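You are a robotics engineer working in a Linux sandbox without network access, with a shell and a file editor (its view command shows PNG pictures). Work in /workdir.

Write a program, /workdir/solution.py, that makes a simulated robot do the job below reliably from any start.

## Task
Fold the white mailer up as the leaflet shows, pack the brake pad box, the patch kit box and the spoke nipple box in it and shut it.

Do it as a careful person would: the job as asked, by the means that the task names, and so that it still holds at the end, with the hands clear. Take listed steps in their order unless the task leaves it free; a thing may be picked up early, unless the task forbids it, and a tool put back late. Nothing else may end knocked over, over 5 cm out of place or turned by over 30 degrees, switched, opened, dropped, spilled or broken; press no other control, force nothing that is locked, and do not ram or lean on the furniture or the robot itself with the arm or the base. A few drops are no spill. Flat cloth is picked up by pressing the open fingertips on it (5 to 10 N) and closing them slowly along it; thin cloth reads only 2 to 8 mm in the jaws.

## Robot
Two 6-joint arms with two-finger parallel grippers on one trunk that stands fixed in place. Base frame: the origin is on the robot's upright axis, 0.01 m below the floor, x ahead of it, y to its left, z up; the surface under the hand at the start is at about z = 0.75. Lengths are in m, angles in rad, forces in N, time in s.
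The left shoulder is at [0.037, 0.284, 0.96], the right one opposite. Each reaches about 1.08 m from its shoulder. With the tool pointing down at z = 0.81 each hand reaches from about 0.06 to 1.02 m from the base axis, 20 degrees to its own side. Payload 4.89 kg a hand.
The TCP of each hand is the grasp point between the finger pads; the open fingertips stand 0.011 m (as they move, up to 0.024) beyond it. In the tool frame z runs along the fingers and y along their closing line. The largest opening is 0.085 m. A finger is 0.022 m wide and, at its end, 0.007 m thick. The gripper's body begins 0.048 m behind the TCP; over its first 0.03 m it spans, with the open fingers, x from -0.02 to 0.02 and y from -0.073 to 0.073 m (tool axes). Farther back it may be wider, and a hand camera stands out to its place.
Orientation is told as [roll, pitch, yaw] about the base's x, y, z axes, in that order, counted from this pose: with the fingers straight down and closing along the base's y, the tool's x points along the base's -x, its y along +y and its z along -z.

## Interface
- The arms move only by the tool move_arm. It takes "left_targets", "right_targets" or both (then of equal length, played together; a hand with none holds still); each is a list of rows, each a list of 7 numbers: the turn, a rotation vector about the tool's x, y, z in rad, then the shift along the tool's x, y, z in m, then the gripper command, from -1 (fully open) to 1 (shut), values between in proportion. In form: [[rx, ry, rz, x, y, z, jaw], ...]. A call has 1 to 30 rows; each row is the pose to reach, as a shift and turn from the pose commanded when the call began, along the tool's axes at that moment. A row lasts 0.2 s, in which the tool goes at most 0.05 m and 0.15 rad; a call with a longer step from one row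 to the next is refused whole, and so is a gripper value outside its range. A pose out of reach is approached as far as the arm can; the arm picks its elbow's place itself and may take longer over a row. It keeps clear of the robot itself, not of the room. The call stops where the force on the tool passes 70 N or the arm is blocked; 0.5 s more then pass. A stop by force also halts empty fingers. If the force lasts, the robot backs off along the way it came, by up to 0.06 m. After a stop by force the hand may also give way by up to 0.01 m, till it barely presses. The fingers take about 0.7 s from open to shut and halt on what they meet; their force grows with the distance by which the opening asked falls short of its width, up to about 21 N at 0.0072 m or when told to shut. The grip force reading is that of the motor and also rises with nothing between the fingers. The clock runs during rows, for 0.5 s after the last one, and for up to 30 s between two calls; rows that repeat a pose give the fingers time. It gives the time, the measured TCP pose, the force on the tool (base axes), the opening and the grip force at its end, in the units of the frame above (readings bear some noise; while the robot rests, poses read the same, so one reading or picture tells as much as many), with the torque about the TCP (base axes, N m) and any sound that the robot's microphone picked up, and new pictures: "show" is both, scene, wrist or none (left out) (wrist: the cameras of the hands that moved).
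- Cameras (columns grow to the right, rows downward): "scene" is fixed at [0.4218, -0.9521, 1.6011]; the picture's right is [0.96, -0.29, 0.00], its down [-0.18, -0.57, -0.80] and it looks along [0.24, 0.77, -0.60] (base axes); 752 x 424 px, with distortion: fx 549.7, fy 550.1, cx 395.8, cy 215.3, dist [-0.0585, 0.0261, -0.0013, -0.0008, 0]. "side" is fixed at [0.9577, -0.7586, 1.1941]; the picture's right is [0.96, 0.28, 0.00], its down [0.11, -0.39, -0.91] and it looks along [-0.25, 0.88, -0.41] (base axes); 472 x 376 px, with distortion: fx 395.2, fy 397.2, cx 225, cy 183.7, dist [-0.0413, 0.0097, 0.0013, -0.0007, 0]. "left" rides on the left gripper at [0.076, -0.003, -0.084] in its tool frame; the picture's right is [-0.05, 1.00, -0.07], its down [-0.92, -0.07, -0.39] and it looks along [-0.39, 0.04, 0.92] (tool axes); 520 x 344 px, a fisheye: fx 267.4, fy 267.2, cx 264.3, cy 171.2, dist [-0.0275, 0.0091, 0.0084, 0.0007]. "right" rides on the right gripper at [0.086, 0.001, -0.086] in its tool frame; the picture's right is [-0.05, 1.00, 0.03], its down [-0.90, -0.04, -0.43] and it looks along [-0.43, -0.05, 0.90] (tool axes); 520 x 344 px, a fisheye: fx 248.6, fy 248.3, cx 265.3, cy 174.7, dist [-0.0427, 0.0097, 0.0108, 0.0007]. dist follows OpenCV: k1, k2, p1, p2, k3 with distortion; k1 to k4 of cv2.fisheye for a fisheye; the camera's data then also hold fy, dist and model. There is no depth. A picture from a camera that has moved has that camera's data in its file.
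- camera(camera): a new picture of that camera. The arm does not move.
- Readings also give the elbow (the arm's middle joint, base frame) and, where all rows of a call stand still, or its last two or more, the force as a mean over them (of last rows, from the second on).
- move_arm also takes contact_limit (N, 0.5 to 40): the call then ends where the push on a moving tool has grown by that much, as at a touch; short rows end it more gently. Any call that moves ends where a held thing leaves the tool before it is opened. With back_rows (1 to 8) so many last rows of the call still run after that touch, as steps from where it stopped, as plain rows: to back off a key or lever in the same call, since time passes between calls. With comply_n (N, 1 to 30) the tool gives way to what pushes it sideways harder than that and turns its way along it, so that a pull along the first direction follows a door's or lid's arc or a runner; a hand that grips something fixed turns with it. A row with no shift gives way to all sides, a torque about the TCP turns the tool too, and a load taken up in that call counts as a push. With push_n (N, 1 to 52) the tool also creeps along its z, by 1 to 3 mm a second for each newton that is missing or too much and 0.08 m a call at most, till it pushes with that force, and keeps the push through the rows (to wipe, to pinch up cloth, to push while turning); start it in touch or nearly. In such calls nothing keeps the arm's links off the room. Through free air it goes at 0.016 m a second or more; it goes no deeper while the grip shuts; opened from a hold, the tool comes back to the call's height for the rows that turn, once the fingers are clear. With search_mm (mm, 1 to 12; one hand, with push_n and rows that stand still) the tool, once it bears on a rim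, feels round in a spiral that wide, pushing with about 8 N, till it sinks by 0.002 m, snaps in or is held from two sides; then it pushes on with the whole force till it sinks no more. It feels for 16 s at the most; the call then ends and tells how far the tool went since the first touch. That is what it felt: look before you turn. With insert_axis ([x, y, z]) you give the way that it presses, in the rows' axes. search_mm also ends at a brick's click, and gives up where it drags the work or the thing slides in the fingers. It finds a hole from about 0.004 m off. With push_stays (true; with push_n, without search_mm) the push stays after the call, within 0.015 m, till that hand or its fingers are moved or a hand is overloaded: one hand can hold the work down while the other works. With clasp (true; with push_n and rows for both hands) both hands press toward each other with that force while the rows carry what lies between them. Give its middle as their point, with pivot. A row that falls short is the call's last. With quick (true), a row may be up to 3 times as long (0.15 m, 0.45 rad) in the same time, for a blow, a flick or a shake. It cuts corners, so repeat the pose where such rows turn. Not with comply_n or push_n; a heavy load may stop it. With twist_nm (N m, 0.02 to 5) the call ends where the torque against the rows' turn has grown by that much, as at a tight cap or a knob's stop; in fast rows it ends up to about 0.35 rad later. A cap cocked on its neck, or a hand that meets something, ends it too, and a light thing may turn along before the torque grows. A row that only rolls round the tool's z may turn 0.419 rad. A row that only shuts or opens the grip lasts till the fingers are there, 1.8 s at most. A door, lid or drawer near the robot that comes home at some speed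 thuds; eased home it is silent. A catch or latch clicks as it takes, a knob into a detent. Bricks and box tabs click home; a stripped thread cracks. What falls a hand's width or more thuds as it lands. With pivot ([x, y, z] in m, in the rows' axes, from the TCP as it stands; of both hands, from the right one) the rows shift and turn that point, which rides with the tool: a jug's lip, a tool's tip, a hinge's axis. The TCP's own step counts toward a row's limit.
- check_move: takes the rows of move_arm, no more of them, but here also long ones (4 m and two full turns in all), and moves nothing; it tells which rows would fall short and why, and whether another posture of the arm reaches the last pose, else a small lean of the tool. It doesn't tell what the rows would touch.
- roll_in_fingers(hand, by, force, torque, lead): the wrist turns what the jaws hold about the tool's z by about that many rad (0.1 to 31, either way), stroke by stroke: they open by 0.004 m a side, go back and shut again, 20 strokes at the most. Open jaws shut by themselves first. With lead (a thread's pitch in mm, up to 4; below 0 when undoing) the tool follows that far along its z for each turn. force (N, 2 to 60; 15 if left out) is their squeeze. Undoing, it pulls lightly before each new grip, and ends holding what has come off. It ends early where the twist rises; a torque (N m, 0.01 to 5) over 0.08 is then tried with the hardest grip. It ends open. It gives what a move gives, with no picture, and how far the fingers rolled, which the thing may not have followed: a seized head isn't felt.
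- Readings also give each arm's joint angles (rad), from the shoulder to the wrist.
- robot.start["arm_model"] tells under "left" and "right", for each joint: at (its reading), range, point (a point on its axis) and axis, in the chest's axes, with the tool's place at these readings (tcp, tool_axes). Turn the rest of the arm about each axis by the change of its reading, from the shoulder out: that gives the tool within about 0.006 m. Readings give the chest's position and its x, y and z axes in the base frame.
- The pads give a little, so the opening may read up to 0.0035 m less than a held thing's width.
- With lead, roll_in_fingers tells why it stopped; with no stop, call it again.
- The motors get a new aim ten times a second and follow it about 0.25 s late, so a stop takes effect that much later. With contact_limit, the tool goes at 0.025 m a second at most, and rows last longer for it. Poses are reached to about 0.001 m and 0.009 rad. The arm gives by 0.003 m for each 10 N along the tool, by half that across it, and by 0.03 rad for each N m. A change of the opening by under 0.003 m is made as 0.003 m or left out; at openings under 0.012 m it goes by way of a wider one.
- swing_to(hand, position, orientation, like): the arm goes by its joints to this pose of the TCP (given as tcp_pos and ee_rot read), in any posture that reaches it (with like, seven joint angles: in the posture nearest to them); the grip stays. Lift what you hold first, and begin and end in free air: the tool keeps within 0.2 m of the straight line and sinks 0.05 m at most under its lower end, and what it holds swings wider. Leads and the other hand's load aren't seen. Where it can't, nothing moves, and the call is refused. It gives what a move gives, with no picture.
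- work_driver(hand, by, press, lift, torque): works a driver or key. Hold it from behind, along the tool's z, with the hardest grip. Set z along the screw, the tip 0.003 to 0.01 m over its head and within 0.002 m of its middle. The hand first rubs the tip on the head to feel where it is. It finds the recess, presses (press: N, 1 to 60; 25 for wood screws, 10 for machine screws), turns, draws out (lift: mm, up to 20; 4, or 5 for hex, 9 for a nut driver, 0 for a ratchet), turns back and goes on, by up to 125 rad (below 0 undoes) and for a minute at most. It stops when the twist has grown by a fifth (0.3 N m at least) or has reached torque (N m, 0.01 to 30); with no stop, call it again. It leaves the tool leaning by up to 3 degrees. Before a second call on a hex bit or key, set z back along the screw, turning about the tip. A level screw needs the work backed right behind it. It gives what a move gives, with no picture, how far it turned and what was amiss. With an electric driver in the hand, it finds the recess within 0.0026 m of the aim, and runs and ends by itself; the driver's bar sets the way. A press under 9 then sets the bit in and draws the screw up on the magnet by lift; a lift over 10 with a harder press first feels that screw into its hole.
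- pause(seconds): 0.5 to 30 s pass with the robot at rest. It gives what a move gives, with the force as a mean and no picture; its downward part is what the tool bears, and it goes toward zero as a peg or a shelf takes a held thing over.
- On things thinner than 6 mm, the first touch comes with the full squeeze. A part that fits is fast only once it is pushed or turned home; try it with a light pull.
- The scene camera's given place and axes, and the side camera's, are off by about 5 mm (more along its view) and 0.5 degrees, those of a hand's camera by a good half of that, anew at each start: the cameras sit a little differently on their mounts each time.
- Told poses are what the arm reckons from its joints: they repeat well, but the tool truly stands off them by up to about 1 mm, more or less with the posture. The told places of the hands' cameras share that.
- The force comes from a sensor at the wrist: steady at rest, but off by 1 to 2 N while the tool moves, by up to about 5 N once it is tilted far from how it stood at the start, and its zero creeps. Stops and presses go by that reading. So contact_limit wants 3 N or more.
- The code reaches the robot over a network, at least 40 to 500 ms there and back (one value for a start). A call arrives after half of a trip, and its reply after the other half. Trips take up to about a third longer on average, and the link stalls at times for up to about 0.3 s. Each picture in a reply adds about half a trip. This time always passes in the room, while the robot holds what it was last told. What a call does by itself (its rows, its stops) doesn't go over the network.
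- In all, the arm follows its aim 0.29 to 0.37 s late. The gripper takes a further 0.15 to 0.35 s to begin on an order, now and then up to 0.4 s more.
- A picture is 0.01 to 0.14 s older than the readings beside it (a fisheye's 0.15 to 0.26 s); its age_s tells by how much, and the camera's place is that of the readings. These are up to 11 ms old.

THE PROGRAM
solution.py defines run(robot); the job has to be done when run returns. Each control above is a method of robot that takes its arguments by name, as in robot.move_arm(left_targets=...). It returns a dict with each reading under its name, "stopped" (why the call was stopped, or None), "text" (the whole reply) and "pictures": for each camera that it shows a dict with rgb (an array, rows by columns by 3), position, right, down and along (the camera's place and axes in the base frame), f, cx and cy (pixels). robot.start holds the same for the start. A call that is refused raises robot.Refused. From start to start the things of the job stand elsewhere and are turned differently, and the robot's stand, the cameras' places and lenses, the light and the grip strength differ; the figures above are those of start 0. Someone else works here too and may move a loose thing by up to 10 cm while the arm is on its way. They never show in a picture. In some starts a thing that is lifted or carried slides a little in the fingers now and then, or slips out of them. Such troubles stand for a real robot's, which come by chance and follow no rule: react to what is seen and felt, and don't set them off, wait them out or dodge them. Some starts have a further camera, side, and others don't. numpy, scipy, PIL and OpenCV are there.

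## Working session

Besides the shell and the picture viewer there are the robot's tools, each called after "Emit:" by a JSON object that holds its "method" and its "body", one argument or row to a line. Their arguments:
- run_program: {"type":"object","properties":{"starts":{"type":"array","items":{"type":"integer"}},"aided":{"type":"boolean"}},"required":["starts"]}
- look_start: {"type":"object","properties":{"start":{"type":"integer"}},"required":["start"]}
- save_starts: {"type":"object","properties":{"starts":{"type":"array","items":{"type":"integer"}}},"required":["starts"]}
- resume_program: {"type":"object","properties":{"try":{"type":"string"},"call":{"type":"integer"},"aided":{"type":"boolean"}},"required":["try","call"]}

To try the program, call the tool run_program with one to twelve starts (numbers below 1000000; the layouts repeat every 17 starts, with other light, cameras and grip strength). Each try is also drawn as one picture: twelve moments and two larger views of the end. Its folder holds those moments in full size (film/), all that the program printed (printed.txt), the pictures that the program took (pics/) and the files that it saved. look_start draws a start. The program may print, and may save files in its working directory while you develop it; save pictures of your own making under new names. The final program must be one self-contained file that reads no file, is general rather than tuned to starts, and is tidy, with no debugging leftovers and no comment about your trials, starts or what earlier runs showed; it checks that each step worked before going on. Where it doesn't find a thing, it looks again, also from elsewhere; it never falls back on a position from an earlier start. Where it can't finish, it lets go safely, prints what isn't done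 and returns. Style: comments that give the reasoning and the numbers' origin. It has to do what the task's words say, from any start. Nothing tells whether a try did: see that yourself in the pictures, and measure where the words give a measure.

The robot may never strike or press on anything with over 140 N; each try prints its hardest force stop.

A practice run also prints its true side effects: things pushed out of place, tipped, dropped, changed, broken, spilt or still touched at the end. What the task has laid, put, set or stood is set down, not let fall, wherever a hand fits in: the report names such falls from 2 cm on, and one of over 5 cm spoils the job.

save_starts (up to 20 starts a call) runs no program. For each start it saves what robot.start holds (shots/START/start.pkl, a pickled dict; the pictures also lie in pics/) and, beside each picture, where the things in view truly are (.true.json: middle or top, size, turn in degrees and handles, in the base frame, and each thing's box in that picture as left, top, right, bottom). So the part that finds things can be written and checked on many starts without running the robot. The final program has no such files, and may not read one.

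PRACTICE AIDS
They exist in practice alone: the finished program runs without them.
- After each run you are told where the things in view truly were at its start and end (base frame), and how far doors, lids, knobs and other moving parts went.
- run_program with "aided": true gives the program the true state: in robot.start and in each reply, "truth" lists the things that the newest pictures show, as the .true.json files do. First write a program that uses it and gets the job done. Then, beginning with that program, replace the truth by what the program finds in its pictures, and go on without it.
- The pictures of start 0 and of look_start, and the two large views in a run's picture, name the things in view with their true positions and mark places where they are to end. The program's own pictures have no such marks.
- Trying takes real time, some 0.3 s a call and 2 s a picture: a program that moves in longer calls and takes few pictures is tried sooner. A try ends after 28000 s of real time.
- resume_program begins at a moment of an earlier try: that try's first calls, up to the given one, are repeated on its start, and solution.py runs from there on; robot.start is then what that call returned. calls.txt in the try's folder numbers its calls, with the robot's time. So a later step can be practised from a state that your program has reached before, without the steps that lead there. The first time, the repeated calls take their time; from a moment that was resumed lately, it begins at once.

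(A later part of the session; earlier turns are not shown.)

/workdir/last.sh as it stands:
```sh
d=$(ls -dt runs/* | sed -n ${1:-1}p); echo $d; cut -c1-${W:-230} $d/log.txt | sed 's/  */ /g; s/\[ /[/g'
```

Emit:
{"method": "resume_program", "body": {
  "try": "032_start6",
  "call": 69,
  "aided": true
}}

```text
start 6: the program ran to its end; ended at 237 s after 35 calls; force stops 0; side effects: mailer is still touched; picture: runs/035_start6/film.png
truly, at the start (base frame, m): white mailer middle [0.734, 0.07, 0.74], turned -107.0 degrees; brake pad box middle [0.689, 0.392, 0.747], turned -142.0 degrees; white mailer inside top [0.738, 0.069, 0.742], turned -107.0 degrees; patch kit box middle [0.754, -0.305, 0.747], turned -79.0 degrees; spoke nipple box middle [0.828, -0.284, 0.747], turned -69.0 degrees; white mailer front wall middle [0.649, 0.096, 0.74], turned to 0.0 degrees (shut 90.0, open 0.0); white mailer left front ear middle [0.684, 0.206, 0.74], turned to -0.0 degrees (shut 90.0, open 0.0); white mailer right front ear middle [0.617, -0.014, 0.74], turned to -0.0 degrees (shut 90.0, open 0.0); white mailer left outer wall middle [0.771, 0.191, 0.74], turned to -0.0 degrees (shut 90.0, open 0.0); white mailer left wall top middle [0.781, 0.225, 0.74], turned to 0.0 degrees (shut 90.0, open 0.0); white mailer right inner wall middle [0.677, -0.118, 0.74], turned to 0.0 degrees (shut 90.0, open 0.0); white mailer left inner wall middle [0.791, 0.259, 0.74], turned to 0.0 degrees (shut 90.0, open 0.0); white mailer right wall top middle [0.687, -0.085, 0.74], turned to 0.0 degrees (shut 90.0, open 0.0); white mailer right outer wall middle [0.698, -0.05, 0.74], turned to -0.0 degrees (shut 90.0, open 0.0); white mailer left back ear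 middle [0.852, 0.155, 0.74], turned to 0.0 degrees (shut 90.0, open 0.0); white mailer back wall middle [0.82, 0.045, 0.74], turned to -0.0 degrees (shut 90.0, open 0.0)
truly, at the end (base frame, m): white mailer middle [0.745, 0.071, 0.74], turned -106.0 degrees; brake pad box middle [0.689, 0.392, 0.747], turned -142.0 degrees; white mailer inside top [0.749, 0.07, 0.742], turned -106.0 degrees; patch kit box middle [0.754, -0.305, 0.747], turned -79.0 degrees; spoke nipple box middle [0.828, -0.284, 0.747], turned -69.0 degrees; white mailer front wall middle [0.66, 0.095, 0.74], turned to 0.0 degrees (shut 90.0, open 0.0); white mailer back wall middle [0.826, 0.048, 0.758], turned to 33.3 degrees (shut 90.0, open 0.0); white mailer right front ear middle [0.629, -0.015, 0.74], turned to 0.0 degrees (shut 90.0, open 0.0); white mailer right outer wall middle [0.71, -0.05, 0.74], turned to 0.1 degrees (shut 90.0, open 0.0); white mailer right back ear middle [0.793, -0.063, 0.757], turned to -0.0 degrees (shut 90.0, open 0.0); white mailer left outer wall middle [0.78, 0.192, 0.74], turned to 0.0 degrees (shut 90.0, open 0.0); white mailer right wall top middle [0.7, -0.085, 0.74], turned to -0.0 degrees (shut 90.0, open 0.0); white mailer left back ear middle [0.856, 0.158, 0.757], turned to -0.0 degrees (shut 90.0, open 0.0); white mailer left front ear middle [0.693, 0.206, 0.74], turned to 0.1 degrees (shut 90.0, open 0.0); white mailer lid middle [0.896, 0.027, 0.807], turned to 0.3 degrees (shut 90.0, open 0.0); white mailer right lid wing middle [0.866, -0.075, 0.807], turned to 0.5 degrees (shut 90.0, open 0.0)
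truly, parts that move: white mailer front wall turns from 90 (shut) to 0 (open) degrees: 0 at the start, 0 to 8.9 on the way, 0 at the end; white mailer left front ear turns from 90 (shut) to 0 (open) degrees: -0 at the start, -0 to 0.1 on the way, 0.1 at the end; white mailer right front ear turns from 90 (shut) to 0 (open) degrees: -0 at the start, -0 to -0 on the way, 0 at the end; white mailer left outer wall turns from 90 (shut) to 0 (open) degrees: -0 at the start, -0 to -0 on the way, 0 at the end; white mailer left wall top turns from 90 (shut) to 0 (open) degrees: 0 at the start, 0 to 0 on the way, -0 at the end; white mailer right inner wall turns from 90 (shut) to 0 (open) degrees: 0 at the start, 0 to 0 on the way, -0 at the end; white mailer left inner wall turns from 90 (shut) to 0 (open) degrees: 0 at the start, 0 to 0 on the way, -0 at the end; white mailer right wall top turns from 90 (shut) to 0 (open) degrees: 0 at the start, 0 to 0 on the way, -0 at the end
```

```bash
cd /workdir; W=220 sh last.sh | grep -E "PROBE|STOP"
```

```text
PROBE loaded [-129.6 -29.6 -0.5] [-12.3 0.1 4.2] [2.5 -1.7 29.4]
PROBE [-129.3 -29.8 -0.4] [-10.7 1.1 -0.1] 0.0 0.0
PROBE [-129.2 -30. 0.3] [-11. 1.2 -0.3] 0.7 0.8
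PROBE [-129.3 -29.9 2.2] [-10.6 1. -0.9] 2.4 2.7
PROBE [-129.1 -30.3 3.5] [-10.2 1.6 -1. ] 3.5 3.9
PROBE [-128.8 -30.3 5.4] [-10.7 -1.1 -0.6] 4.9 5.5
PROBE [-128.7 -30.1 6.5] [-11.1 -0.6 -1. ] 6.1 6.9
PROBE [-128.5 -30. 8.2] [-10.2 1.3 -0.9] 7.7 8.7
PROBE [-128.4 -30. 9.2] [-11.3 -1.4 -0.8] 8.5 9.6
PROBE loaded [-123.3 -29.8 -0.4] [-20.1 -3.3 6.7] [9.2 1.9 29.4]
PROBE [-123.1 -29.8 -0.4] [-18.9 -1.9 2.3] 0.0 0.0
PROBE [-122.9 -29.9 -0.2] [-18.6 -1.4 0.3] 0.1 0.1
PROBE [-122.8 -29.9 2. ] [-18.4 -1.3 0.4] 2.1 2.4
PROBE [-122.6 -29.9 3.3] [-18.9 -2.1 0.4] 3.2 3.6
PROBE [-122.8 -29.8 4.9] [-18.8 -1.7 -0.3] 4.5 5.1
PROBE [-122.5 -29.9 6.4] [-19.2 -2.1 0.1] 5.8 6.5
PROBE [-122. -29.9 7.8] [-18.7 -1.9 -0.4] 7.4 8.3
PROBE [-121.8 -29.9 9.8] [-18.9 -2.1 0.2] 8.9 10.0
```

```bash
cd /workdir && wc -l src/*.py && cat src/a_geom.py && cat src/c_arms.py
```

```text
  139 src/a_geom.py
  279 src/b_view.py
  176 src/c_arms.py
  687 src/d_job.py
 1281 total
import re
from itertools import product

import cv2
import numpy as np
from scipy.spatial.transform import Rotation

LEFT, RIGHT = 1, -1             # a side is also the sign of its y
BACK, FRONT = 1, -1             # an end is also the sign of its x
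SIDE = {LEFT: "left", RIGHT: "right"}
END = {BACK: "back", FRONT: "front"}
X, Y, UP = np.eye(3)


def vec(*values):
    return np.array(values, float)


def sin(angle):
    return np.sin(np.radians(angle))


def cos(angle):
    return np.cos(np.radians(angle))


def about(axis, angle):
    """The matrix that turns by this angle about a unit axis."""
    return cv2.Rodrigues(np.radians(angle) * np.asarray(axis, float))[0]


def span(first, last, step):
    """Evenly spaced values from first to last, at most a step apart."""
    return np.linspace(first, last, int(np.ceil(abs(last - first) / step)) + 1)


# ---------------------------------------------------------------- shapes

class Slab:
    """A convex outline with a thickness, and points along its edges."""

    def __init__(self, outline, thickness, step):
        corners = np.array([(x, y, 0) for x, y in outline], float)
        points, tangents = [], []
        normals, limits = [UP, -UP], [thickness / 2] * 2
        for a, b in zip(corners, np.roll(corners, -1, axis=0)):
            length = np.linalg.norm(b - a)
            count = int(round(length / step))
            for i, face in product(range(count), (1, -1)):
                points.append(a + (b - a) * (i + 0.5) / count + face * thickness / 2 * UP)
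                tangents.append((b - a) / length)
            normal = np.cross(b - a, UP) / length
            normals.append(normal * np.sign(normal @ (a - corners.mean(0))))
            limits.append(normals[-1] @ a)
        self.points, self.tangents = np.array(points), np.array(tangents)
        # The solid is a shade smaller than its edges, so it can't hide those that face us.
        self.normals, self.limits = np.array(normals), np.array(limits) - thickness / 50

    def hides(self, eye, points):
        """Which of the points lie behind the slab, all in the slab's own frame."""
        rate = (points - eye) @ self.normals.T + 1e-12
        crossing = (self.limits - self.normals @ eye) / rate
        enters = np.where(rate < 0, crossing, 0).max(1)
        leaves = np.where(rate > 0, crossing, 1).min(1)
        return enters < leaves


def blank_panels():
    """The blank as {name: (parent, point of the crease, way out from it, slab)}.

    The sizes are those of the die cut, measured in rectified pictures. The origin is the
    floor's middle, x runs toward the lid, and creases lie halfway through the 3 mm board.
    """
    def rectangle(x0, x1, y0, y1):
        return [(x0, y0), (x1, y0), (x1, y1), (x0, y1)]

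    flap_half = [(230.9, 77), (270, 77), (284, 71), (290, 57)]
    rows = [("floor", None, 0, X, rectangle(-56.3, 56.3, -93.4, 93.4)),
            ("front", "floor", 56.3, -X, rectangle(-121, -56.3, -90, 90)),
            ("back", "floor", 56.3, X, rectangle(56.3, 121.4, -90, 90)),
            ("lid", "back", 121.4, X, rectangle(121.4, 230.9, -82.1, 82.1)),
            ("flap", "lid", 230.9, X, flap_half + [(x, -y) for x, y in flap_half[::-1]])]
    ear = [(60, 90), (60, 142), (103, 142), (117.5, 118), (118.8, 90)]
    wing = [(123.8, 82.1), (126, 92), (131.5, 104), (140.5, 116), (154, 128), (170, 138),
            (205, 138), (224, 82.1)]
    for s, side in SIDE.items():
        for name, parent, crease, outline in (
                ("front ear", "front", 90, [(-x, y) for x, y in ear]),
                ("back ear", "back", 90, ear),
                ("wing", "lid", 82.1, wing),
                ("outer", "floor", 93.4, rectangle(-58, 58, 93.4, 158.3)),
                ("top", side + " outer", 158.3, rectangle(-53.5, 53.5, 158.3, 165.1)),
                ("inner", side + " top", 165.1,
                 [(-53.5, 165.1), (53.5, 165.1), (51, 227.8), (-51, 227.8)])):
            rows.append((f"{side} {name}", parent, crease, s * Y,
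                         [(x, s * y) for x, y in outline]))
    return {name: (parent, crease * out, out, Slab(outline, 3, 8))
            for name, parent, crease, out, outline in rows}


PANELS = blank_panels()
CUBE = Slab([(-0.5, -0.5), (0.5, -0.5), (0.5, 0.5), (-0.5, 0.5)], 1, 0.1)


def mailer_parts(state):
    """The mailer as {name: (slab, axes, origin)} in the base frame.

    The state holds x, y and yaw of the floor, z of the table, and for each other panel
    the angle by which it is folded against its parent.
    """
    parts = {}
    for name, (parent, crease, out, slab) in PANELS.items():
        if parent is None:
            axes, origin = about(UP, state["yaw"]), vec(state["x"], state["y"], state["z"] + 1.5)
        else:
            _, base_axes, base_origin = parts[parent]
            axes = base_axes @ about((out[1], -out[0], 0), state[name])
            origin = base_origin + (base_axes - axes) @ crease
        parts[name] = slab, axes, origin
    return parts


def telling(parts):
    """Which edge points show as true edges: a crease that lies flat is only a soft band."""
    marks = {name: np.ones(len(slab.points), bool) for name, (slab, _, _) in parts.items()}
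    for name, (parent, crease, out, _) in PANELS.items():
        if name in parts and parent in parts and parts[name][1][:, 2] @ parts[parent][1][:, 2] > 0.9:
            for panel in (name, parent):
                marks[panel] &= np.abs((parts[panel][0].points - crease) @ out) > 0.1
    return np.hstack(list(marks.values()))


def edges_of(parts):
    """Points on the parts' edges, and for each a second one 1 mm along its edge."""
    points = np.vstack([slab.points @ axes.T + origin for slab, axes, origin in parts.values()])
    ways = np.vstack([slab.tangents @ axes.T for slab, axes, _ in parts.values()])
    return points, points + ways / np.linalg.norm(ways, axis=1, keepdims=True)


# ---------------------------------------------------------------- moving

class GiveUp(Exception):
    """The job can't be carried on."""


def tool(side, out=0, near=0, spin=0, swing=0):
    """The tool's axes. With no angles it points down and closes along y, camera in front.

    spin rolls the camera toward the hand's own side (at 90 the jaws close along x), out
    leans the wrist to that side, near leans it to the front, swing turns all that about z.
    """
    return (about(UP, side * swing) @ about(Y, -near) @ about(X, -side * out)
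            @ about(UP, -side * spin) @ np.diag([-1.0, 1, -1]))


def tip_length(gap):
    """How far the fingertips stand beyond the TCP: they swing on links of 57 mm."""
    return np.sqrt(57.15 ** 2 - (gap / 2 - 5) ** 2) - 32.9


def hand_boxes(gap):
    """Boxes round a hand, as two opposite corners in the tool's axes from the fingertips.
    The last two are its camera and its wrist."""
    # Half the size along x; y from and to; the height over the tips from and to.
    finger = [(12, gap / 2 - 1, gap / 2 + 9, 0, 40), (15, gap / 2 - 1, gap / 2 + 20, 38, 50),
              (20, gap / 3, gap / 2 + 30, 48, 66), (21, 0, 66 + gap / 10, 66, 100)]
    boxes = [((-x, f * y0, -z0), (x, f * y1, -z1)) for x, y0, y1, z0, z1 in finger for f in (1, -1)]
    return np.array(boxes + [((-56, -45, -100), (105, 45, -150)), ((-60, -60, -150), (60, 60, -330))])


def touches(pose, points):
    """Whether a hand at this pose would touch any of the points."""
    tip, axes, gap = pose
    local = (points - tip) @ axes
    return any(((local > box.min(0)) & (local < box.max(0))).all(1).any() for box in hand_boxes(gap))


def backed(pose, distance):
    """A pose drawn back along the fingers."""
    tip, axes, gap = pose
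    return tip - distance * axes[:, 2], axes, gap


class Arms:
    """Both arms. A pose is (point between the fingertips, tool axes, gap of the jaws),
    given in the mailer's frame."""

    def __init__(self, robot):
        self.robot, self.reading = robot, robot.start
        self.origin, self.frame = np.zeros(3), np.eye(3)
        self.heard = ""
        self.aims = {s: self.read(s) for s in SIDE}     # TCP, axes and gap, in the base frame

    def read(self, side):
        name = SIDE[side]
        axes = Rotation.from_euler("xyz", self.reading[name + "_ee_rot"]).as_matrix() @ tool(side)
        return 1000 * np.array(self.reading[name + "_tcp_pos"]), axes, self.gap(side)

    def gap(self, side):
        return 1000 * self.reading[SIDE[side] + "_finger_gap"]

    def force(self, side):
        return self.frame.T @ self.reading[SIDE[side] + "_contact_force"]

    def to_mailer(self, tcp, axes, gap):
        tip = tcp + tip_length(gap) * axes[:, 2]
        return self.frame.T @ (tip - self.origin), self.frame.T @ axes, gap

    def to_base(self, tip, axes, gap):
        axes = self.frame @ axes
        return self.origin + self.frame @ tip - tip_length(gap) * axes[:, 2], axes, gap

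    def tip(self, side):
        return self.to_mailer(*self.read(side))[0]

    def pose(self, side, shift=0, gap=None):
        """The pose last asked for, shifted or with another gap."""
        tip, axes, old_gap = self.to_mailer(*self.aims[side])
        return tip + shift, axes, old_gap if gap is None else gap

    def anchor(self, *sides):
        """Rows are relative, so reckoning on from the measured pose takes out the arm's error."""
        for side in sides:
            self.aims[side] = (*self.read(side)[:2], self.aims[side][2])

    def rows(self, side, poses, step):
        """A path cut into rows of at most step mm and 7.5 degrees, inside a row's limits."""
        rows, (tip, axes, gap) = [], self.pose(side)
        for next_tip, next_axes, next_gap in poses:
            turn = Rotation.from_matrix(axes.T @ next_axes).as_rotvec(degrees=True)
            count = max(np.linalg.norm(next_tip - tip) / step, np.linalg.norm(turn) / 7.5, 1)
            for k in np.linspace(0, 1, int(np.ceil(count)) + 1)[1:]:
                rows.append(self.to_base(tip + k * (next_tip - tip), axes @ about(turn, k),
                                         gap + k * (next_gap - gap)))
            tip, axes, gap = next_tip, next_axes, next_gap
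        return rows

    def targets(self, side, rows):
        """Rows as the robot takes them: turns and shifts from the pose last asked for."""
        start, start_axes, _ = self.aims[side]
        table = [[*Rotation.from_matrix(start_axes.T @ axes).as_rotvec(),
                  *start_axes.T @ (tcp - start) / 1000, np.clip(1 - gap / 42.5, -1, 1)]
                 for tcp, axes, gap in rows]
        return {SIDE[side] + "_targets": np.array(table).tolist()}

    def reaches(self, side, poses):
        rows = [self.to_base(*pose) for pose in poses]
        return "fall short" not in self.robot.check_move(**self.targets(side, rows))["text"]

    def move(self, side, poses, step=40, hold=0, laden=False, **options):
        """Follows a path, then holds still for some rows. Gives why it stopped, or None."""
        rows = self.rows(side, poses, step)
        rows += rows[-1:] * hold
        while rows:
            batch = rows[:30]
            self.reading = self.robot.move_arm(**self.targets(side, batch), **options)
            self.heard += str(self.reading.get("heard") or "")
            stopped = self.reading["stopped"]
            row = re.search(r"stopped in row (\d+)", self.reading["text"])
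            done = min(int(row[1]), len(batch)) if row else len(batch)
            self.aims[side] = batch[done - 1]
            if stopped:
                self.anchor(*SIDE)
            elif "push_n" in options or self.shortfall(side) > 12:
                self.anchor(side)
            if stopped and (laden or "left the tool" not in self.reading["text"]):
                return stopped
            rows = rows[done:]
            if stopped and rows:    # card that springs off a finger reads as a lost load: go on
                rows = self.rows(side, [self.to_mailer(*rows[0])], step) + rows[1:]
        return None

    def shortfall(self, side):
        """How far the tool is from its aim, beyond the 0.5 mm per N that arm and pads give."""
        distance = np.linalg.norm(self.read(side)[0] - self.aims[side][0])
        return distance - 0.5 * np.linalg.norm(self.force(side))

    def go(self, side, poses, step=40, within=1.5):
        """Moves through free air, and makes sure of having arrived."""
        for _ in range(3):
            if self.move(side, poses, step, hold=1):
                raise GiveUp(f"the {SIDE[side]} arm met something on its way")
            self.anchor(side)
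            miss, poses = np.linalg.norm(self.pose(side)[0] - poses[-1][0]), poses[-1:]
            if miss < within:
                return
        if miss > within + 8:
            raise GiveUp(f"the {SIDE[side]} arm doesn't reach")

    def feel(self, side, poses, step=5, limit=4):
        """Moves slowly, and tells whether a touch ended the move."""
        return bool(self.move(side, poses, step, contact_limit=limit))

    def grip(self, side, gap):
        self.move(side, [self.pose(side, gap=gap)], hold=3)

    def press(self, side, force):
        """Presses straight down, and goes on pressing while the other hand works."""
        down = (self.aims[side][1].T @ -UP).tolist()
        self.move(side, [self.pose(side)], hold=4, push_n=force, push_stays=True, insert_axis=down)

    def wait(self, seconds):
        self.reading = self.robot.pause(seconds=seconds)

    def blocks(self, viewer):
        """Blocks round the parts of the hands that a hand's camera can see, as point clouds."""
        clouds = []
        for side in SIDE:
            tcp, axes, gap = self.read(side)
            for box in hand_boxes(gap)[:-2 if side == viewer else None]:
                grid = np.array(list(product(*np.linspace(*box, 3).T)))
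                clouds.append(tcp + (grid + tip_length(gap) * UP) @ axes.T)
        return clouds
```

```bash
cd /workdir && sed -n 1,420p src/d_job.py
```

```text
# ---------------------------------------------------------------- the job

def insist(what, act, done, tries=3):
    """Acts until the check is met. act is told which try it is, counted from 0."""
    for attempt in range(tries):
        if done():
            return
        act(attempt)
    if not done():
        raise GiveUp(what + " didn't work")


class Bench:
    """What is known of the things on the table, and the moves that all steps share."""

    def __init__(self, robot):
        self.robot, self.arms = robot, Arms(robot)
        self.mounts = {s: np.zeros(6) for s in SIDE}
        self.whites = {}
        # The middle of the region in which the flat blank is looked for.
        self.mailer = {**dict.fromkeys(PANELS, 0.0), "x": 550, "y": 0, "z": 742, "yaw": 0}
        self.cartons = dict.fromkeys(CARTONS)

    def view(self, side):
        picture = self.robot.camera(camera=SIDE[side])["pictures"][SIDE[side]]
        return View(picture, side, self.mounts[side], self.arms.blocks(side))

    def adopt(self, state):
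        self.mailer = state
        # The soft pads first bear on a surface 0.8 mm below where the pictures put it.
        self.arms.origin = vec(state["x"], state["y"], state["z"] - 0.8)
        self.arms.frame = about(UP, state["yaw"])

    def on(self, panel, point, angle=None):
        """Where a point of the flat blank is now, or would be with its panel at this angle."""
        state = {**self.mailer, "x": 0, "y": 0, "z": 0, "yaw": 0}
        if angle is not None:
            state[panel] = angle
        _, axes, origin = mailer_parts(state)[panel]
        return origin + axes @ point

    def park(self, s, *way):
        """Out of the other hand's way, with the whole mailer in view."""
        self.arms.go(s, [*way, (vec(-40, s * 200, 190), tool(s, out=25, spin=60), 85)], within=40)

    def look(self, s, expected=None):
        """Measures the mailer from the hand's parking place.

        expected: {panel: (least, likely, greatest angle)} for the folds just worked.
        """
        expected = expected or {}
        state = {**self.mailer, **{name: angles[1] for name, angles in expected.items()}}
        ranges = {name: angles[::2] for name, angles in expected.items()}
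        self.park(s)
        views = [self.view(s)]
        fit = track_mailer(views, state, ranges)
        if fit is None:
            self.arms.go(s, [(vec(-40, s * 150, 260), tool(s, out=10, spin=30), 85)], within=40)
            fit = track_mailer(views + [self.view(s)], state, ranges)
            self.park(s)
        if fit is None:
            raise GiveUp("the mailer can't be made out")
        self.adopt(fit)

    def find_blank(self):
        """Finds the flat blank, and uses it as a chart to calibrate both hand cameras."""
        for x in (None, 400, 550):
            if x:
                self.adopt({**self.mailer, "x": 550, "y": 0, "yaw": 0})
                for s in SIDE:
                    self.mounts[s][:] = 0
                    self.arms.go(s, [(vec(x - 550, s * 170, 330), tool(s), 85)], within=40)
            views = [self.view(s) for s in SIDE]
            state = search(views, mailer_parts, self.mailer, 260, 10, span(-60, 60, 3.3))
            if self.calibrate(views, state) and self.calibrate(self.circle(), self.mailer):
                return
        raise GiveUp("the mailer can't be found")

    def circle(self):
        """Views from ways far apart, which tell a camera's error from the blank's place."""
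        views = []
        for s in SIDE:
            self.park(s)
        for s in SIDE:
            for y, spin in ((50, 110), (20, -45)):
                self.arms.go(s, [(vec(20, s * y, 140), tool(s, spin=spin), 85)], within=40)
                views.append(self.view(s))
            self.park(s)
            views.append(self.view(s))
        return views

    def calibrate(self, views, state):
        """Fits the blank and the cameras' mounts together; tells whether all views agree."""
        state = refine(views, mailer_parts, state, dict(x=20, y=20, z=15, yaw=5),
                       widths=(6, 4, 2.5, 1.5, 1, 1), calibrate=True)
        parts = mailer_parts(state)
        results = [match([view], parts) for view in views]
        if quality(views, parts) < 0.3 or any(total < 0.25 * count - 10 for total, count in results):
            return False
        self.adopt(state)
        spots = np.array(list(product(span(-40, 200, 20), span(-70, 70, 20), [3])))
        for view in views:
            cells = view.cell(view.project(spots @ self.arms.frame.T + self.arms.origin))
            self.whites[view.hand] = np.median(view.rgb[cells], axis=0) + 1
        return True

    def handy(self, poses, first):
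        """The side whose arm reaches all of poses(side), the first one by preference."""
        return next((s for s in (first, -first) if self.arms.reaches(s, poses(s))), first)

    def pin(self, s, pose, force):
        """Holds the mailer down with the fingertips, from a pose just over it."""
        self.arms.go(s, [(pose[0] + 60 * UP, *pose[1:])], within=5)
        self.arms.go(s, [pose], step=20, within=5)
        self.arms.press(s, force)

    def hold_front(self, s):
        """Pinches the front wall, leaning outward to leave the room over the box free."""
        tip, axes = vec(-57, s * 22, 38), tool(s, out=35, spin=90)
        self.arms.go(s, [backed((tip, axes, 40), 90)], within=5)
        self.arms.go(s, [(tip, axes, 40)])
        self.arms.grip(s, 0)
        self.arms.move(s, [(tip + vec(0.7, 0, -2), axes, 0)], hold=1)    # 5 N onto the table

    def let_go(self, s, gap=None):
        if gap:
            self.arms.grip(s, gap)
        lifted = self.arms.pose(s, 12 * UP)
        self.arms.go(s, [lifted, backed(lifted, 45)], step=20, within=40)


class Folder(Bench):
    """Steps 2 to 5 of the leaflet: walls, ears, side walls and their rolled inner walls.

    A crease keeps a bit over half of the angle that it was bent by, so each fold that has to
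    stand by itself is bent far past square.
    """

    def lift_edge(self, s, crease, out, radius, pad, push, force, shrink):
        """Raises a flat panel, under which no finger fits, by friction on its cut edge.

        A pad pushes the edge toward the crease and follows the edge's arc up to square.
        crease: a point of it; out: from there to the edge; push: the way the pad pushes;
        pad: (touching point from the tip, tool axes, gap); shrink: what the panel bows by.
        """
        arms, (offset, axes, gap) = self.arms, pad
        start = crease + radius * out - offset - 5 * push
        # Coming from over the panel, the finger nudges aside a carton that lies in its place.
        arms.go(s, [(start - 20 * out + 70 * UP, axes, gap)], within=40)
        arms.go(s, [(start + reach * out + 10 * UP, axes, gap) for reach in (-20, -20, -5, 6, 6, 0)], step=20)
        zero = arms.force(s)
        # The fingertip has to ride on the table, or it slips over the 3 mm edge.
        if arms.feel(s, [(start - 1.5 * UP, axes, gap)], step=3, limit=3):
            if arms.tip(s)[2] > 8:
                return arms.go(s, [arms.pose(s, 70 * UP)], within=40)
            for _ in range(4):
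                load = (arms.force(s) - zero)[2]
                if load > 1.5:
                    break
                arms.move(s, [arms.pose(s, 0.35 * (load - 3) * UP)], hold=2)
        arms.move(s, [arms.pose(s, 6 * push)], step=3, hold=2)
        for _ in range(6):
            felt = arms.force(s) - zero
            missing = force + felt @ push + 0.4 * max(felt[2], 0)    # less the table's friction
            if missing < 1:
                break
            arms.move(s, [arms.pose(s, min(3, 0.3 + missing / 2.5) * push)], hold=2)
        centre, give = arms.pose(s)[0] - radius * out, 0.4 * force   # arms give 0.4 mm per N

        def arc(angle):
            way = out * cos(angle) + UP * sin(angle)
            return centre + (radius - shrink * min(1, angle / 30)) * way + give * (out - way), axes, gap

        arms.move(s, [arc(a) for a in (1, 2, 4, 8, *span(12, 90, 5))], step=9, hold=2)
        arms.move(s, [arc(a) for a in span(85, 50, 7)])              # ease it back
        away = 15 * (out * cos(50) + UP * sin(50))
        arms.go(s, [arms.pose(s, away), arms.pose(s, away + 35 * UP)], step=15, within=40)

    @staticmethod
    def wing_pad(s):
        """The far pad of the open jaws, set square to the rear edge of the lid's wing."""
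        axes = about(UP, s * 10) @ tool(s, near=-2.5, spin=90)
        return 42.5 * s * axes[:, 1], axes, 85

    def lift_back(self, s):
        """The back wall comes up with the lid, which is lifted by its wing."""
        self.pin(-s, (vec(-20, s * 25, 9), tool(-s, out=30, spin=90), 0), 30)
        self.lift_edge(s, vec(56.3, s * 103, 0), X, 162.5, self.wing_pad(s),
                       vec(-cos(19), -s * sin(19), 0), 5.5, -0.5)
        self.let_go(-s)
        self.look(s, {"back": (0, 35, 50), "lid": (-10, 1, 25)})

    def lift_front(self, s):
        self.pin(-s, (vec(10, s * 30, 9), tool(-s, out=30, spin=90), 0), 30)
        self.arms.go(s, [(vec(-130, s * 70, 190), tool(s), 0)], within=40)
        self.lift_edge(s, vec(-56.3, s * 30, 0), -X, 64.7, (11 * X, tool(s), 0), X, 11, 0.5)
        self.let_go(-s)
        self.look(s, {"front": (0, 43, 60)})

    def overbend_back(self, s):
        """Bends the back wall forward to 155 degrees, with the upright lid as a connecting rod."""
        arms, axes = self.arms, tool(s, spin=90)

        def behind(angle):      # the far pad behind the wing's rear edge, 163 mm from the floor
            edge = vec(56.3 + 163 * cos(angle) + 1.5 * sin(angle), s * 110, 163 * sin(angle))
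            return edge - vec(42.5, 0, 13.5 + 1.5 * cos(angle)), axes, 85

        def rod(wall, lid=90, gap=0):
            tip = vec(56.3 + 65.1 * cos(wall) + 70 * cos(lid), s * 110,
                      1.5 + 65.1 * sin(wall) + 70 * sin(lid))
            return tip, tool(s, near=lid - 90, spin=90), gap

        first = self.mailer["back"] + 0.6 * self.mailer["lid"] - 7
        arms.go(s, [backed(behind(first), 110), behind(first)], within=3)
        arms.move(s, [behind(a) for a in span(first, 90, 5)])
        arms.move(s, [arms.pose(s, -12 * UP), (rod(90)[0] - 8 * X, axes, 22)], step=6, hold=1)
        arms.move(s, [rod(90)], step=3, hold=3)
        arms.move(s, [rod(a) for a in (*span(95, 135, 5), *span(137, 155, 2))])
        arms.wait(12)           # the crease creeps while it is held
        # The lid was bent backward meanwhile: a nod forward leaves it leaning just off the box.
        arms.move(s, [rod(a) for a in span(150, 90, 7)] + [rod(90, 100)], hold=2)
        arms.move(s, [rod(90, 85)] + [rod(90, 85, gap) for gap in span(0, 60, 8)], hold=2)
        arms.go(s, [arms.pose(s, 50 * UP), arms.pose(s, vec(-60, s * 50, 55))], within=40)
        self.look(s, {"back": (60, 86, 100), "lid": (-30, -7, 15)})

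    def overbend_front(self, s):
        """Pushes the front wall over until its ears meet the side walls, and holds it there."""
        def behind(angle):      # the side of the shut fingers on the wall's outside, near its top
            point = self.on("front", vec(-108, s * 45, -1.5), angle) - 11 * X
            return point + (angle < 90) * 13 * vec(-cos(angle), 0, sin(angle) - 1), tool(s), 0

        first = max(self.mailer["front"] - 18, 18)
        start = (behind(first)[0] - 3 * X, tool(s), 0)
        self.arms.go(s, [backed(start, 90), start], within=3)
        self.arms.move(s, [behind(a) for a in (*span(first, 135, 7.5), *span(138, 150, 3))])
        self.arms.wait(15)
        self.arms.go(s, [behind(a) for a in span(140, 60, 10)] + [backed(behind(60), 70)], within=40)
        self.look(s, {"front": (40, 85, 100)})

    def raise_walls(self):
        def rear_poses(s):
            offset, axes, gap = self.wing_pad(s)
            return [(vec(228, s * 105, z) - offset, axes, gap) for z in (70, 0)]

        m = self.mailer
        s = self.handy(rear_poses, LEFT if m["y"] + 175 * sin(m["yaw"]) > 0 else RIGHT)
        insist("lifting the back wall", lambda _: self.lift_back(s), lambda: self.mailer["back"] > 18)
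        insist("lifting the front wall", lambda _: self.lift_front(s), lambda: self.mailer["front"] > 25)
        # The holder moves out to a side wall, for the two walls now sweep over the floor.
        self.pin(-s, (vec(0, -s * 190, 7), tool(-s, out=15, spin=90), 85), 25)
        insist("raising the back wall", lambda _: self.overbend_back(s), lambda: self.mailer["back"] > 76)
        insist("raising the front wall", lambda _: self.overbend_front(s), lambda: self.mailer["front"] > 72)
        self.let_go(-s)
        self.park(-s)

    def fold_ear(self, s, end, attempt):
        """Sweeps an ear inward with the side of the shut fingers, 38 mm from its crease."""
        name = f"{SIDE[s]} {END[end]} ear"

        def behind(angle):
            tip = self.on(name, vec(74.3 if end == BACK else -91.3, s * 128, -12.5), angle) - 1.5 * UP
            # Under the lid's wing the hand leans out, and swings round to the front as it goes.
            share = np.clip((angle - 25) / 125, 0, 1)
            return tip, tool(s, 40 - 20 * share, 0, 90, 90 * share) if end == BACK else tool(s), 0

        if end == BACK:
            start = (behind(0)[0] + 25 * X, *behind(0)[1:])
            self.arms.go(s, [backed(start, 130), start], within=3)
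        else:
            self.arms.go(s, [backed(behind(-20), 70), behind(-20)], within=3)
        self.arms.move(s, [behind(a) for a in span(-10, 160 + 4 * attempt, 10)], hold=10)
        self.arms.move(s, [behind(a) for a in span(150, 60, 10)])
        self.arms.go(s, [backed(behind(60), 85)], within=40)
        self.look(s, {**self.leaning(), name: (0, 87, 110)})

    def leaning(self):
        """How the back wall and the lid may stand after a push."""
        return {"back": (62, self.mailer["back"], 95), "lid": (-25, self.mailer["lid"], 20)}

    def fold_ears(self, s):
        for end in END:
            name = f"{SIDE[s]} {END[end]} ear"
            insist("folding the " + name, lambda attempt: self.fold_ear(s, end, attempt),
                   lambda: self.mailer[name] > 74)

    def side_angles(self, s, outer, top, inner):
        return {f"{SIDE[s]} outer": outer, f"{SIDE[s]} top": top, f"{SIDE[s]} inner": inner}

    def lift_side(self, s):
        def lift(_):
            self.lift_edge(s, vec(0, s * 93.4, 0), s * Y, 134.4, (-11 * s * Y, tool(s, spin=90), 0),
                           -s * Y, 5, 1.5)
            self.look(s, self.side_angles(s, (0, 36, 57), (0, 7, 30), (0, 1, 9)))

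        insist(f"lifting the {SIDE[s]} wall", lift, lambda: self.mailer[f"{SIDE[s]} outer"] > 20)

    def erect_back(self, s):
        """Pushes the back wall upright by the lid's wing: a leaning wall lifts its ears, and
        the side walls can't roll over them."""
        def behind(x, z):
            return vec(x - 42.5, s * 110, z), tool(s, spin=90), 85

        def push(attempt):
            x, _, z = self.on("lid", vec(215, 0, 0))       # level with the wing's upper edge
            self.arms.go(s, [behind(x + 22, 200), behind(x + 22, min(z - 14, 140))], within=5)
            self.arms.move(s, [behind(48 - 5 * attempt, 140)], step=10, hold=5 + 20 * attempt)
            self.arms.move(s, [behind(95, 140)], step=5)
            self.arms.go(s, [behind(95, 200)], within=40)
            self.mailer["back"] = 85
            self.look(s, self.leaning())

        insist("setting the back wall upright", push, lambda: self.mailer["back"] > 83.5)

    def roll_side(self, s):
        """Stands a side wall up and rolls its inner wall over the ears, between open jaws."""
        arms, gap = self.arms, 52

        def inner_finger_at(y, z):      # its back pushes the wall's outer face
            return vec(-3, s * (y + 7 + gap / 2), z), tool(s), gap

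        def raising(angle):
            return inner_finger_at(94.9 + 138 * cos(angle), 134 * sin(angle) - 13.5)

        def tipping(angle):             # 47 mm up the inner wall; two creases share the bend
            return inner_finger_at(93.4 - 6.9 * sin(angle / 2) - 47 * sin(angle) + 1.5 * cos(angle),
                                   66.4 + 6.9 * cos(angle / 2) + 47 * cos(angle) + 1.5 * sin(angle))

        first = self.mailer[f"{SIDE[s]} outer"] - 6
        arms.go(s, [backed(raising(first), 110), raising(first)], within=3)
        arms.move(s, [raising(a) for a in span(first, 90, 5)])
        arms.move(s, [tipping(a) for a in span(0, 90, 7.5)])
        # The jaws sink astride the wall, the outer finger beside it, and close on the way.
        sinking = [(vec(-3, s * (94.5 - 0.4 * g), z), tool(s), g)
                   for z, g in ((60, 52), (35, 50), (25, 46), (18, 38), (15, 30))]
        if not arms.feel(s, sinking, step=4, limit=18):
            arms.move(s, [(vec(-3, s * (95 - g / 2), 19.5 - 0.15 * g), tool(s), g)
                          for g in span(28, 10, 1.5)], hold=2)
            arms.grip(s, 0)
        rolled = arms.gap(s) < 13
        arms.grip(s, 30 if rolled else gap)
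        arms.go(s, [arms.pose(s, 70 * UP)], within=5)
        return rolled

    def seat_side(self, s):
        """Presses on the wall's top until the tabs click into the floor's slots."""
        arms = self.arms
        arms.go(s, [(vec(-3, s * 87, 80), tool(s), 0)] * 4)
        arms.move(s, [(vec(-3, s * 87, 59), tool(s), 0)], step=2, hold=3)   # about 17 N
        arms.go(s, [arms.pose(s, 50 * UP)], within=40)

    def latched(self, s):
        outer, top, inner = (self.mailer[name] for name in self.side_angles(s, 0, 0, 0))
        return outer > 85 and top + inner > 165

    def close_side(self, s):
        def roll(_):
            self.erect_back(s)
            self.arms.heard = ""
            if self.roll_side(s):
                self.seat_side(s)
            if "click" in self.arms.heard:
                angles = self.side_angles(s, (75, 90, 93), (87, 90, 93), (87, 90, 93))
            else:
                angles = self.side_angles(s, (30, 52, 93), (0, 40, 93), (0, 55, 99))
            self.look(s, {**angles, **self.leaning()})

        insist(f"rolling the {SIDE[s]} wall in", roll, lambda: self.latched(s))

    def fold_tray(self):
        """While one hand works on its own side, the other one holds the front wall."""
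        self.raise_walls()
        for s, steps in ((LEFT, [self.fold_ears]), (RIGHT, [self.fold_ears, self.lift_side]),
                         (LEFT, [self.lift_side, self.close_side]), (RIGHT, [self.close_side])):
            self.hold_front(-s)
            self.look(s, {"front": (84, 90, 96), **self.leaning()})
            for step in steps:
                step(s)
            self.let_go(-s, 35)
            self.look(-s, {"front": (70, 88, 96), **self.leaning()})


class Packer(Bench):
    """Sets the cartons side by side on the floor, lengthwise from front to back."""

    def local(self, carton):
        """A carton's x, y and turn in the mailer's frame; the turn between -90 and 90."""
        x, y, _ = self.arms.frame.T @ (vec(carton["x"], carton["y"], 0) - self.arms.origin)
        return x, y, (carton["yaw"] - self.mailer["yaw"] + 90) % 180 - 90

    def outline(self, parts):
        return (edges_of(parts)[0] - self.arms.origin) @ self.arms.frame

    def inside(self, carton):
        x, y, _ = self.local(carton)
        return abs(x) < 56 and abs(y) < 90

    def excess(self, carton):
        """The shift that takes a carton out of the strips where wings and flap come down."""
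        points = self.outline(carton_parts(carton))
        return (np.maximum(vec(-48, -78, -99) - points.min(0), 0)
                - np.maximum(points.max(0) - vec(99, 78, 99), 0))

    def level(self, point):
        """The height of what a carton at this point lies on: the mailer's floor or the table."""
        inside = point is not None and self.inside(dict(x=point[0], y=point[1], yaw=0))
        return self.mailer["z"] + 3 * inside

    def spot(self, s, names, view=None):
        """Looks for cartons from where the hand is; tells whether all of them were seen."""
        view = view or self.view(s)
        for name in names:
            self.cartons[name] = find_carton(view, self.whites[s], name, self.level, self.cartons[name])
        return all(self.cartons[name] for name in names)

    def inspect(self, s, names):
        """Looks straight down into the tray, so that the walls hide none of the floor."""
        self.arms.go(s, [(vec(0, 0, 150), tool(s), 85)], within=40)
        view = self.view(s)
        self.adopt(track_mailer([view], self.mailer, {}) or self.mailer)
        return self.spot(s, names, view)
```

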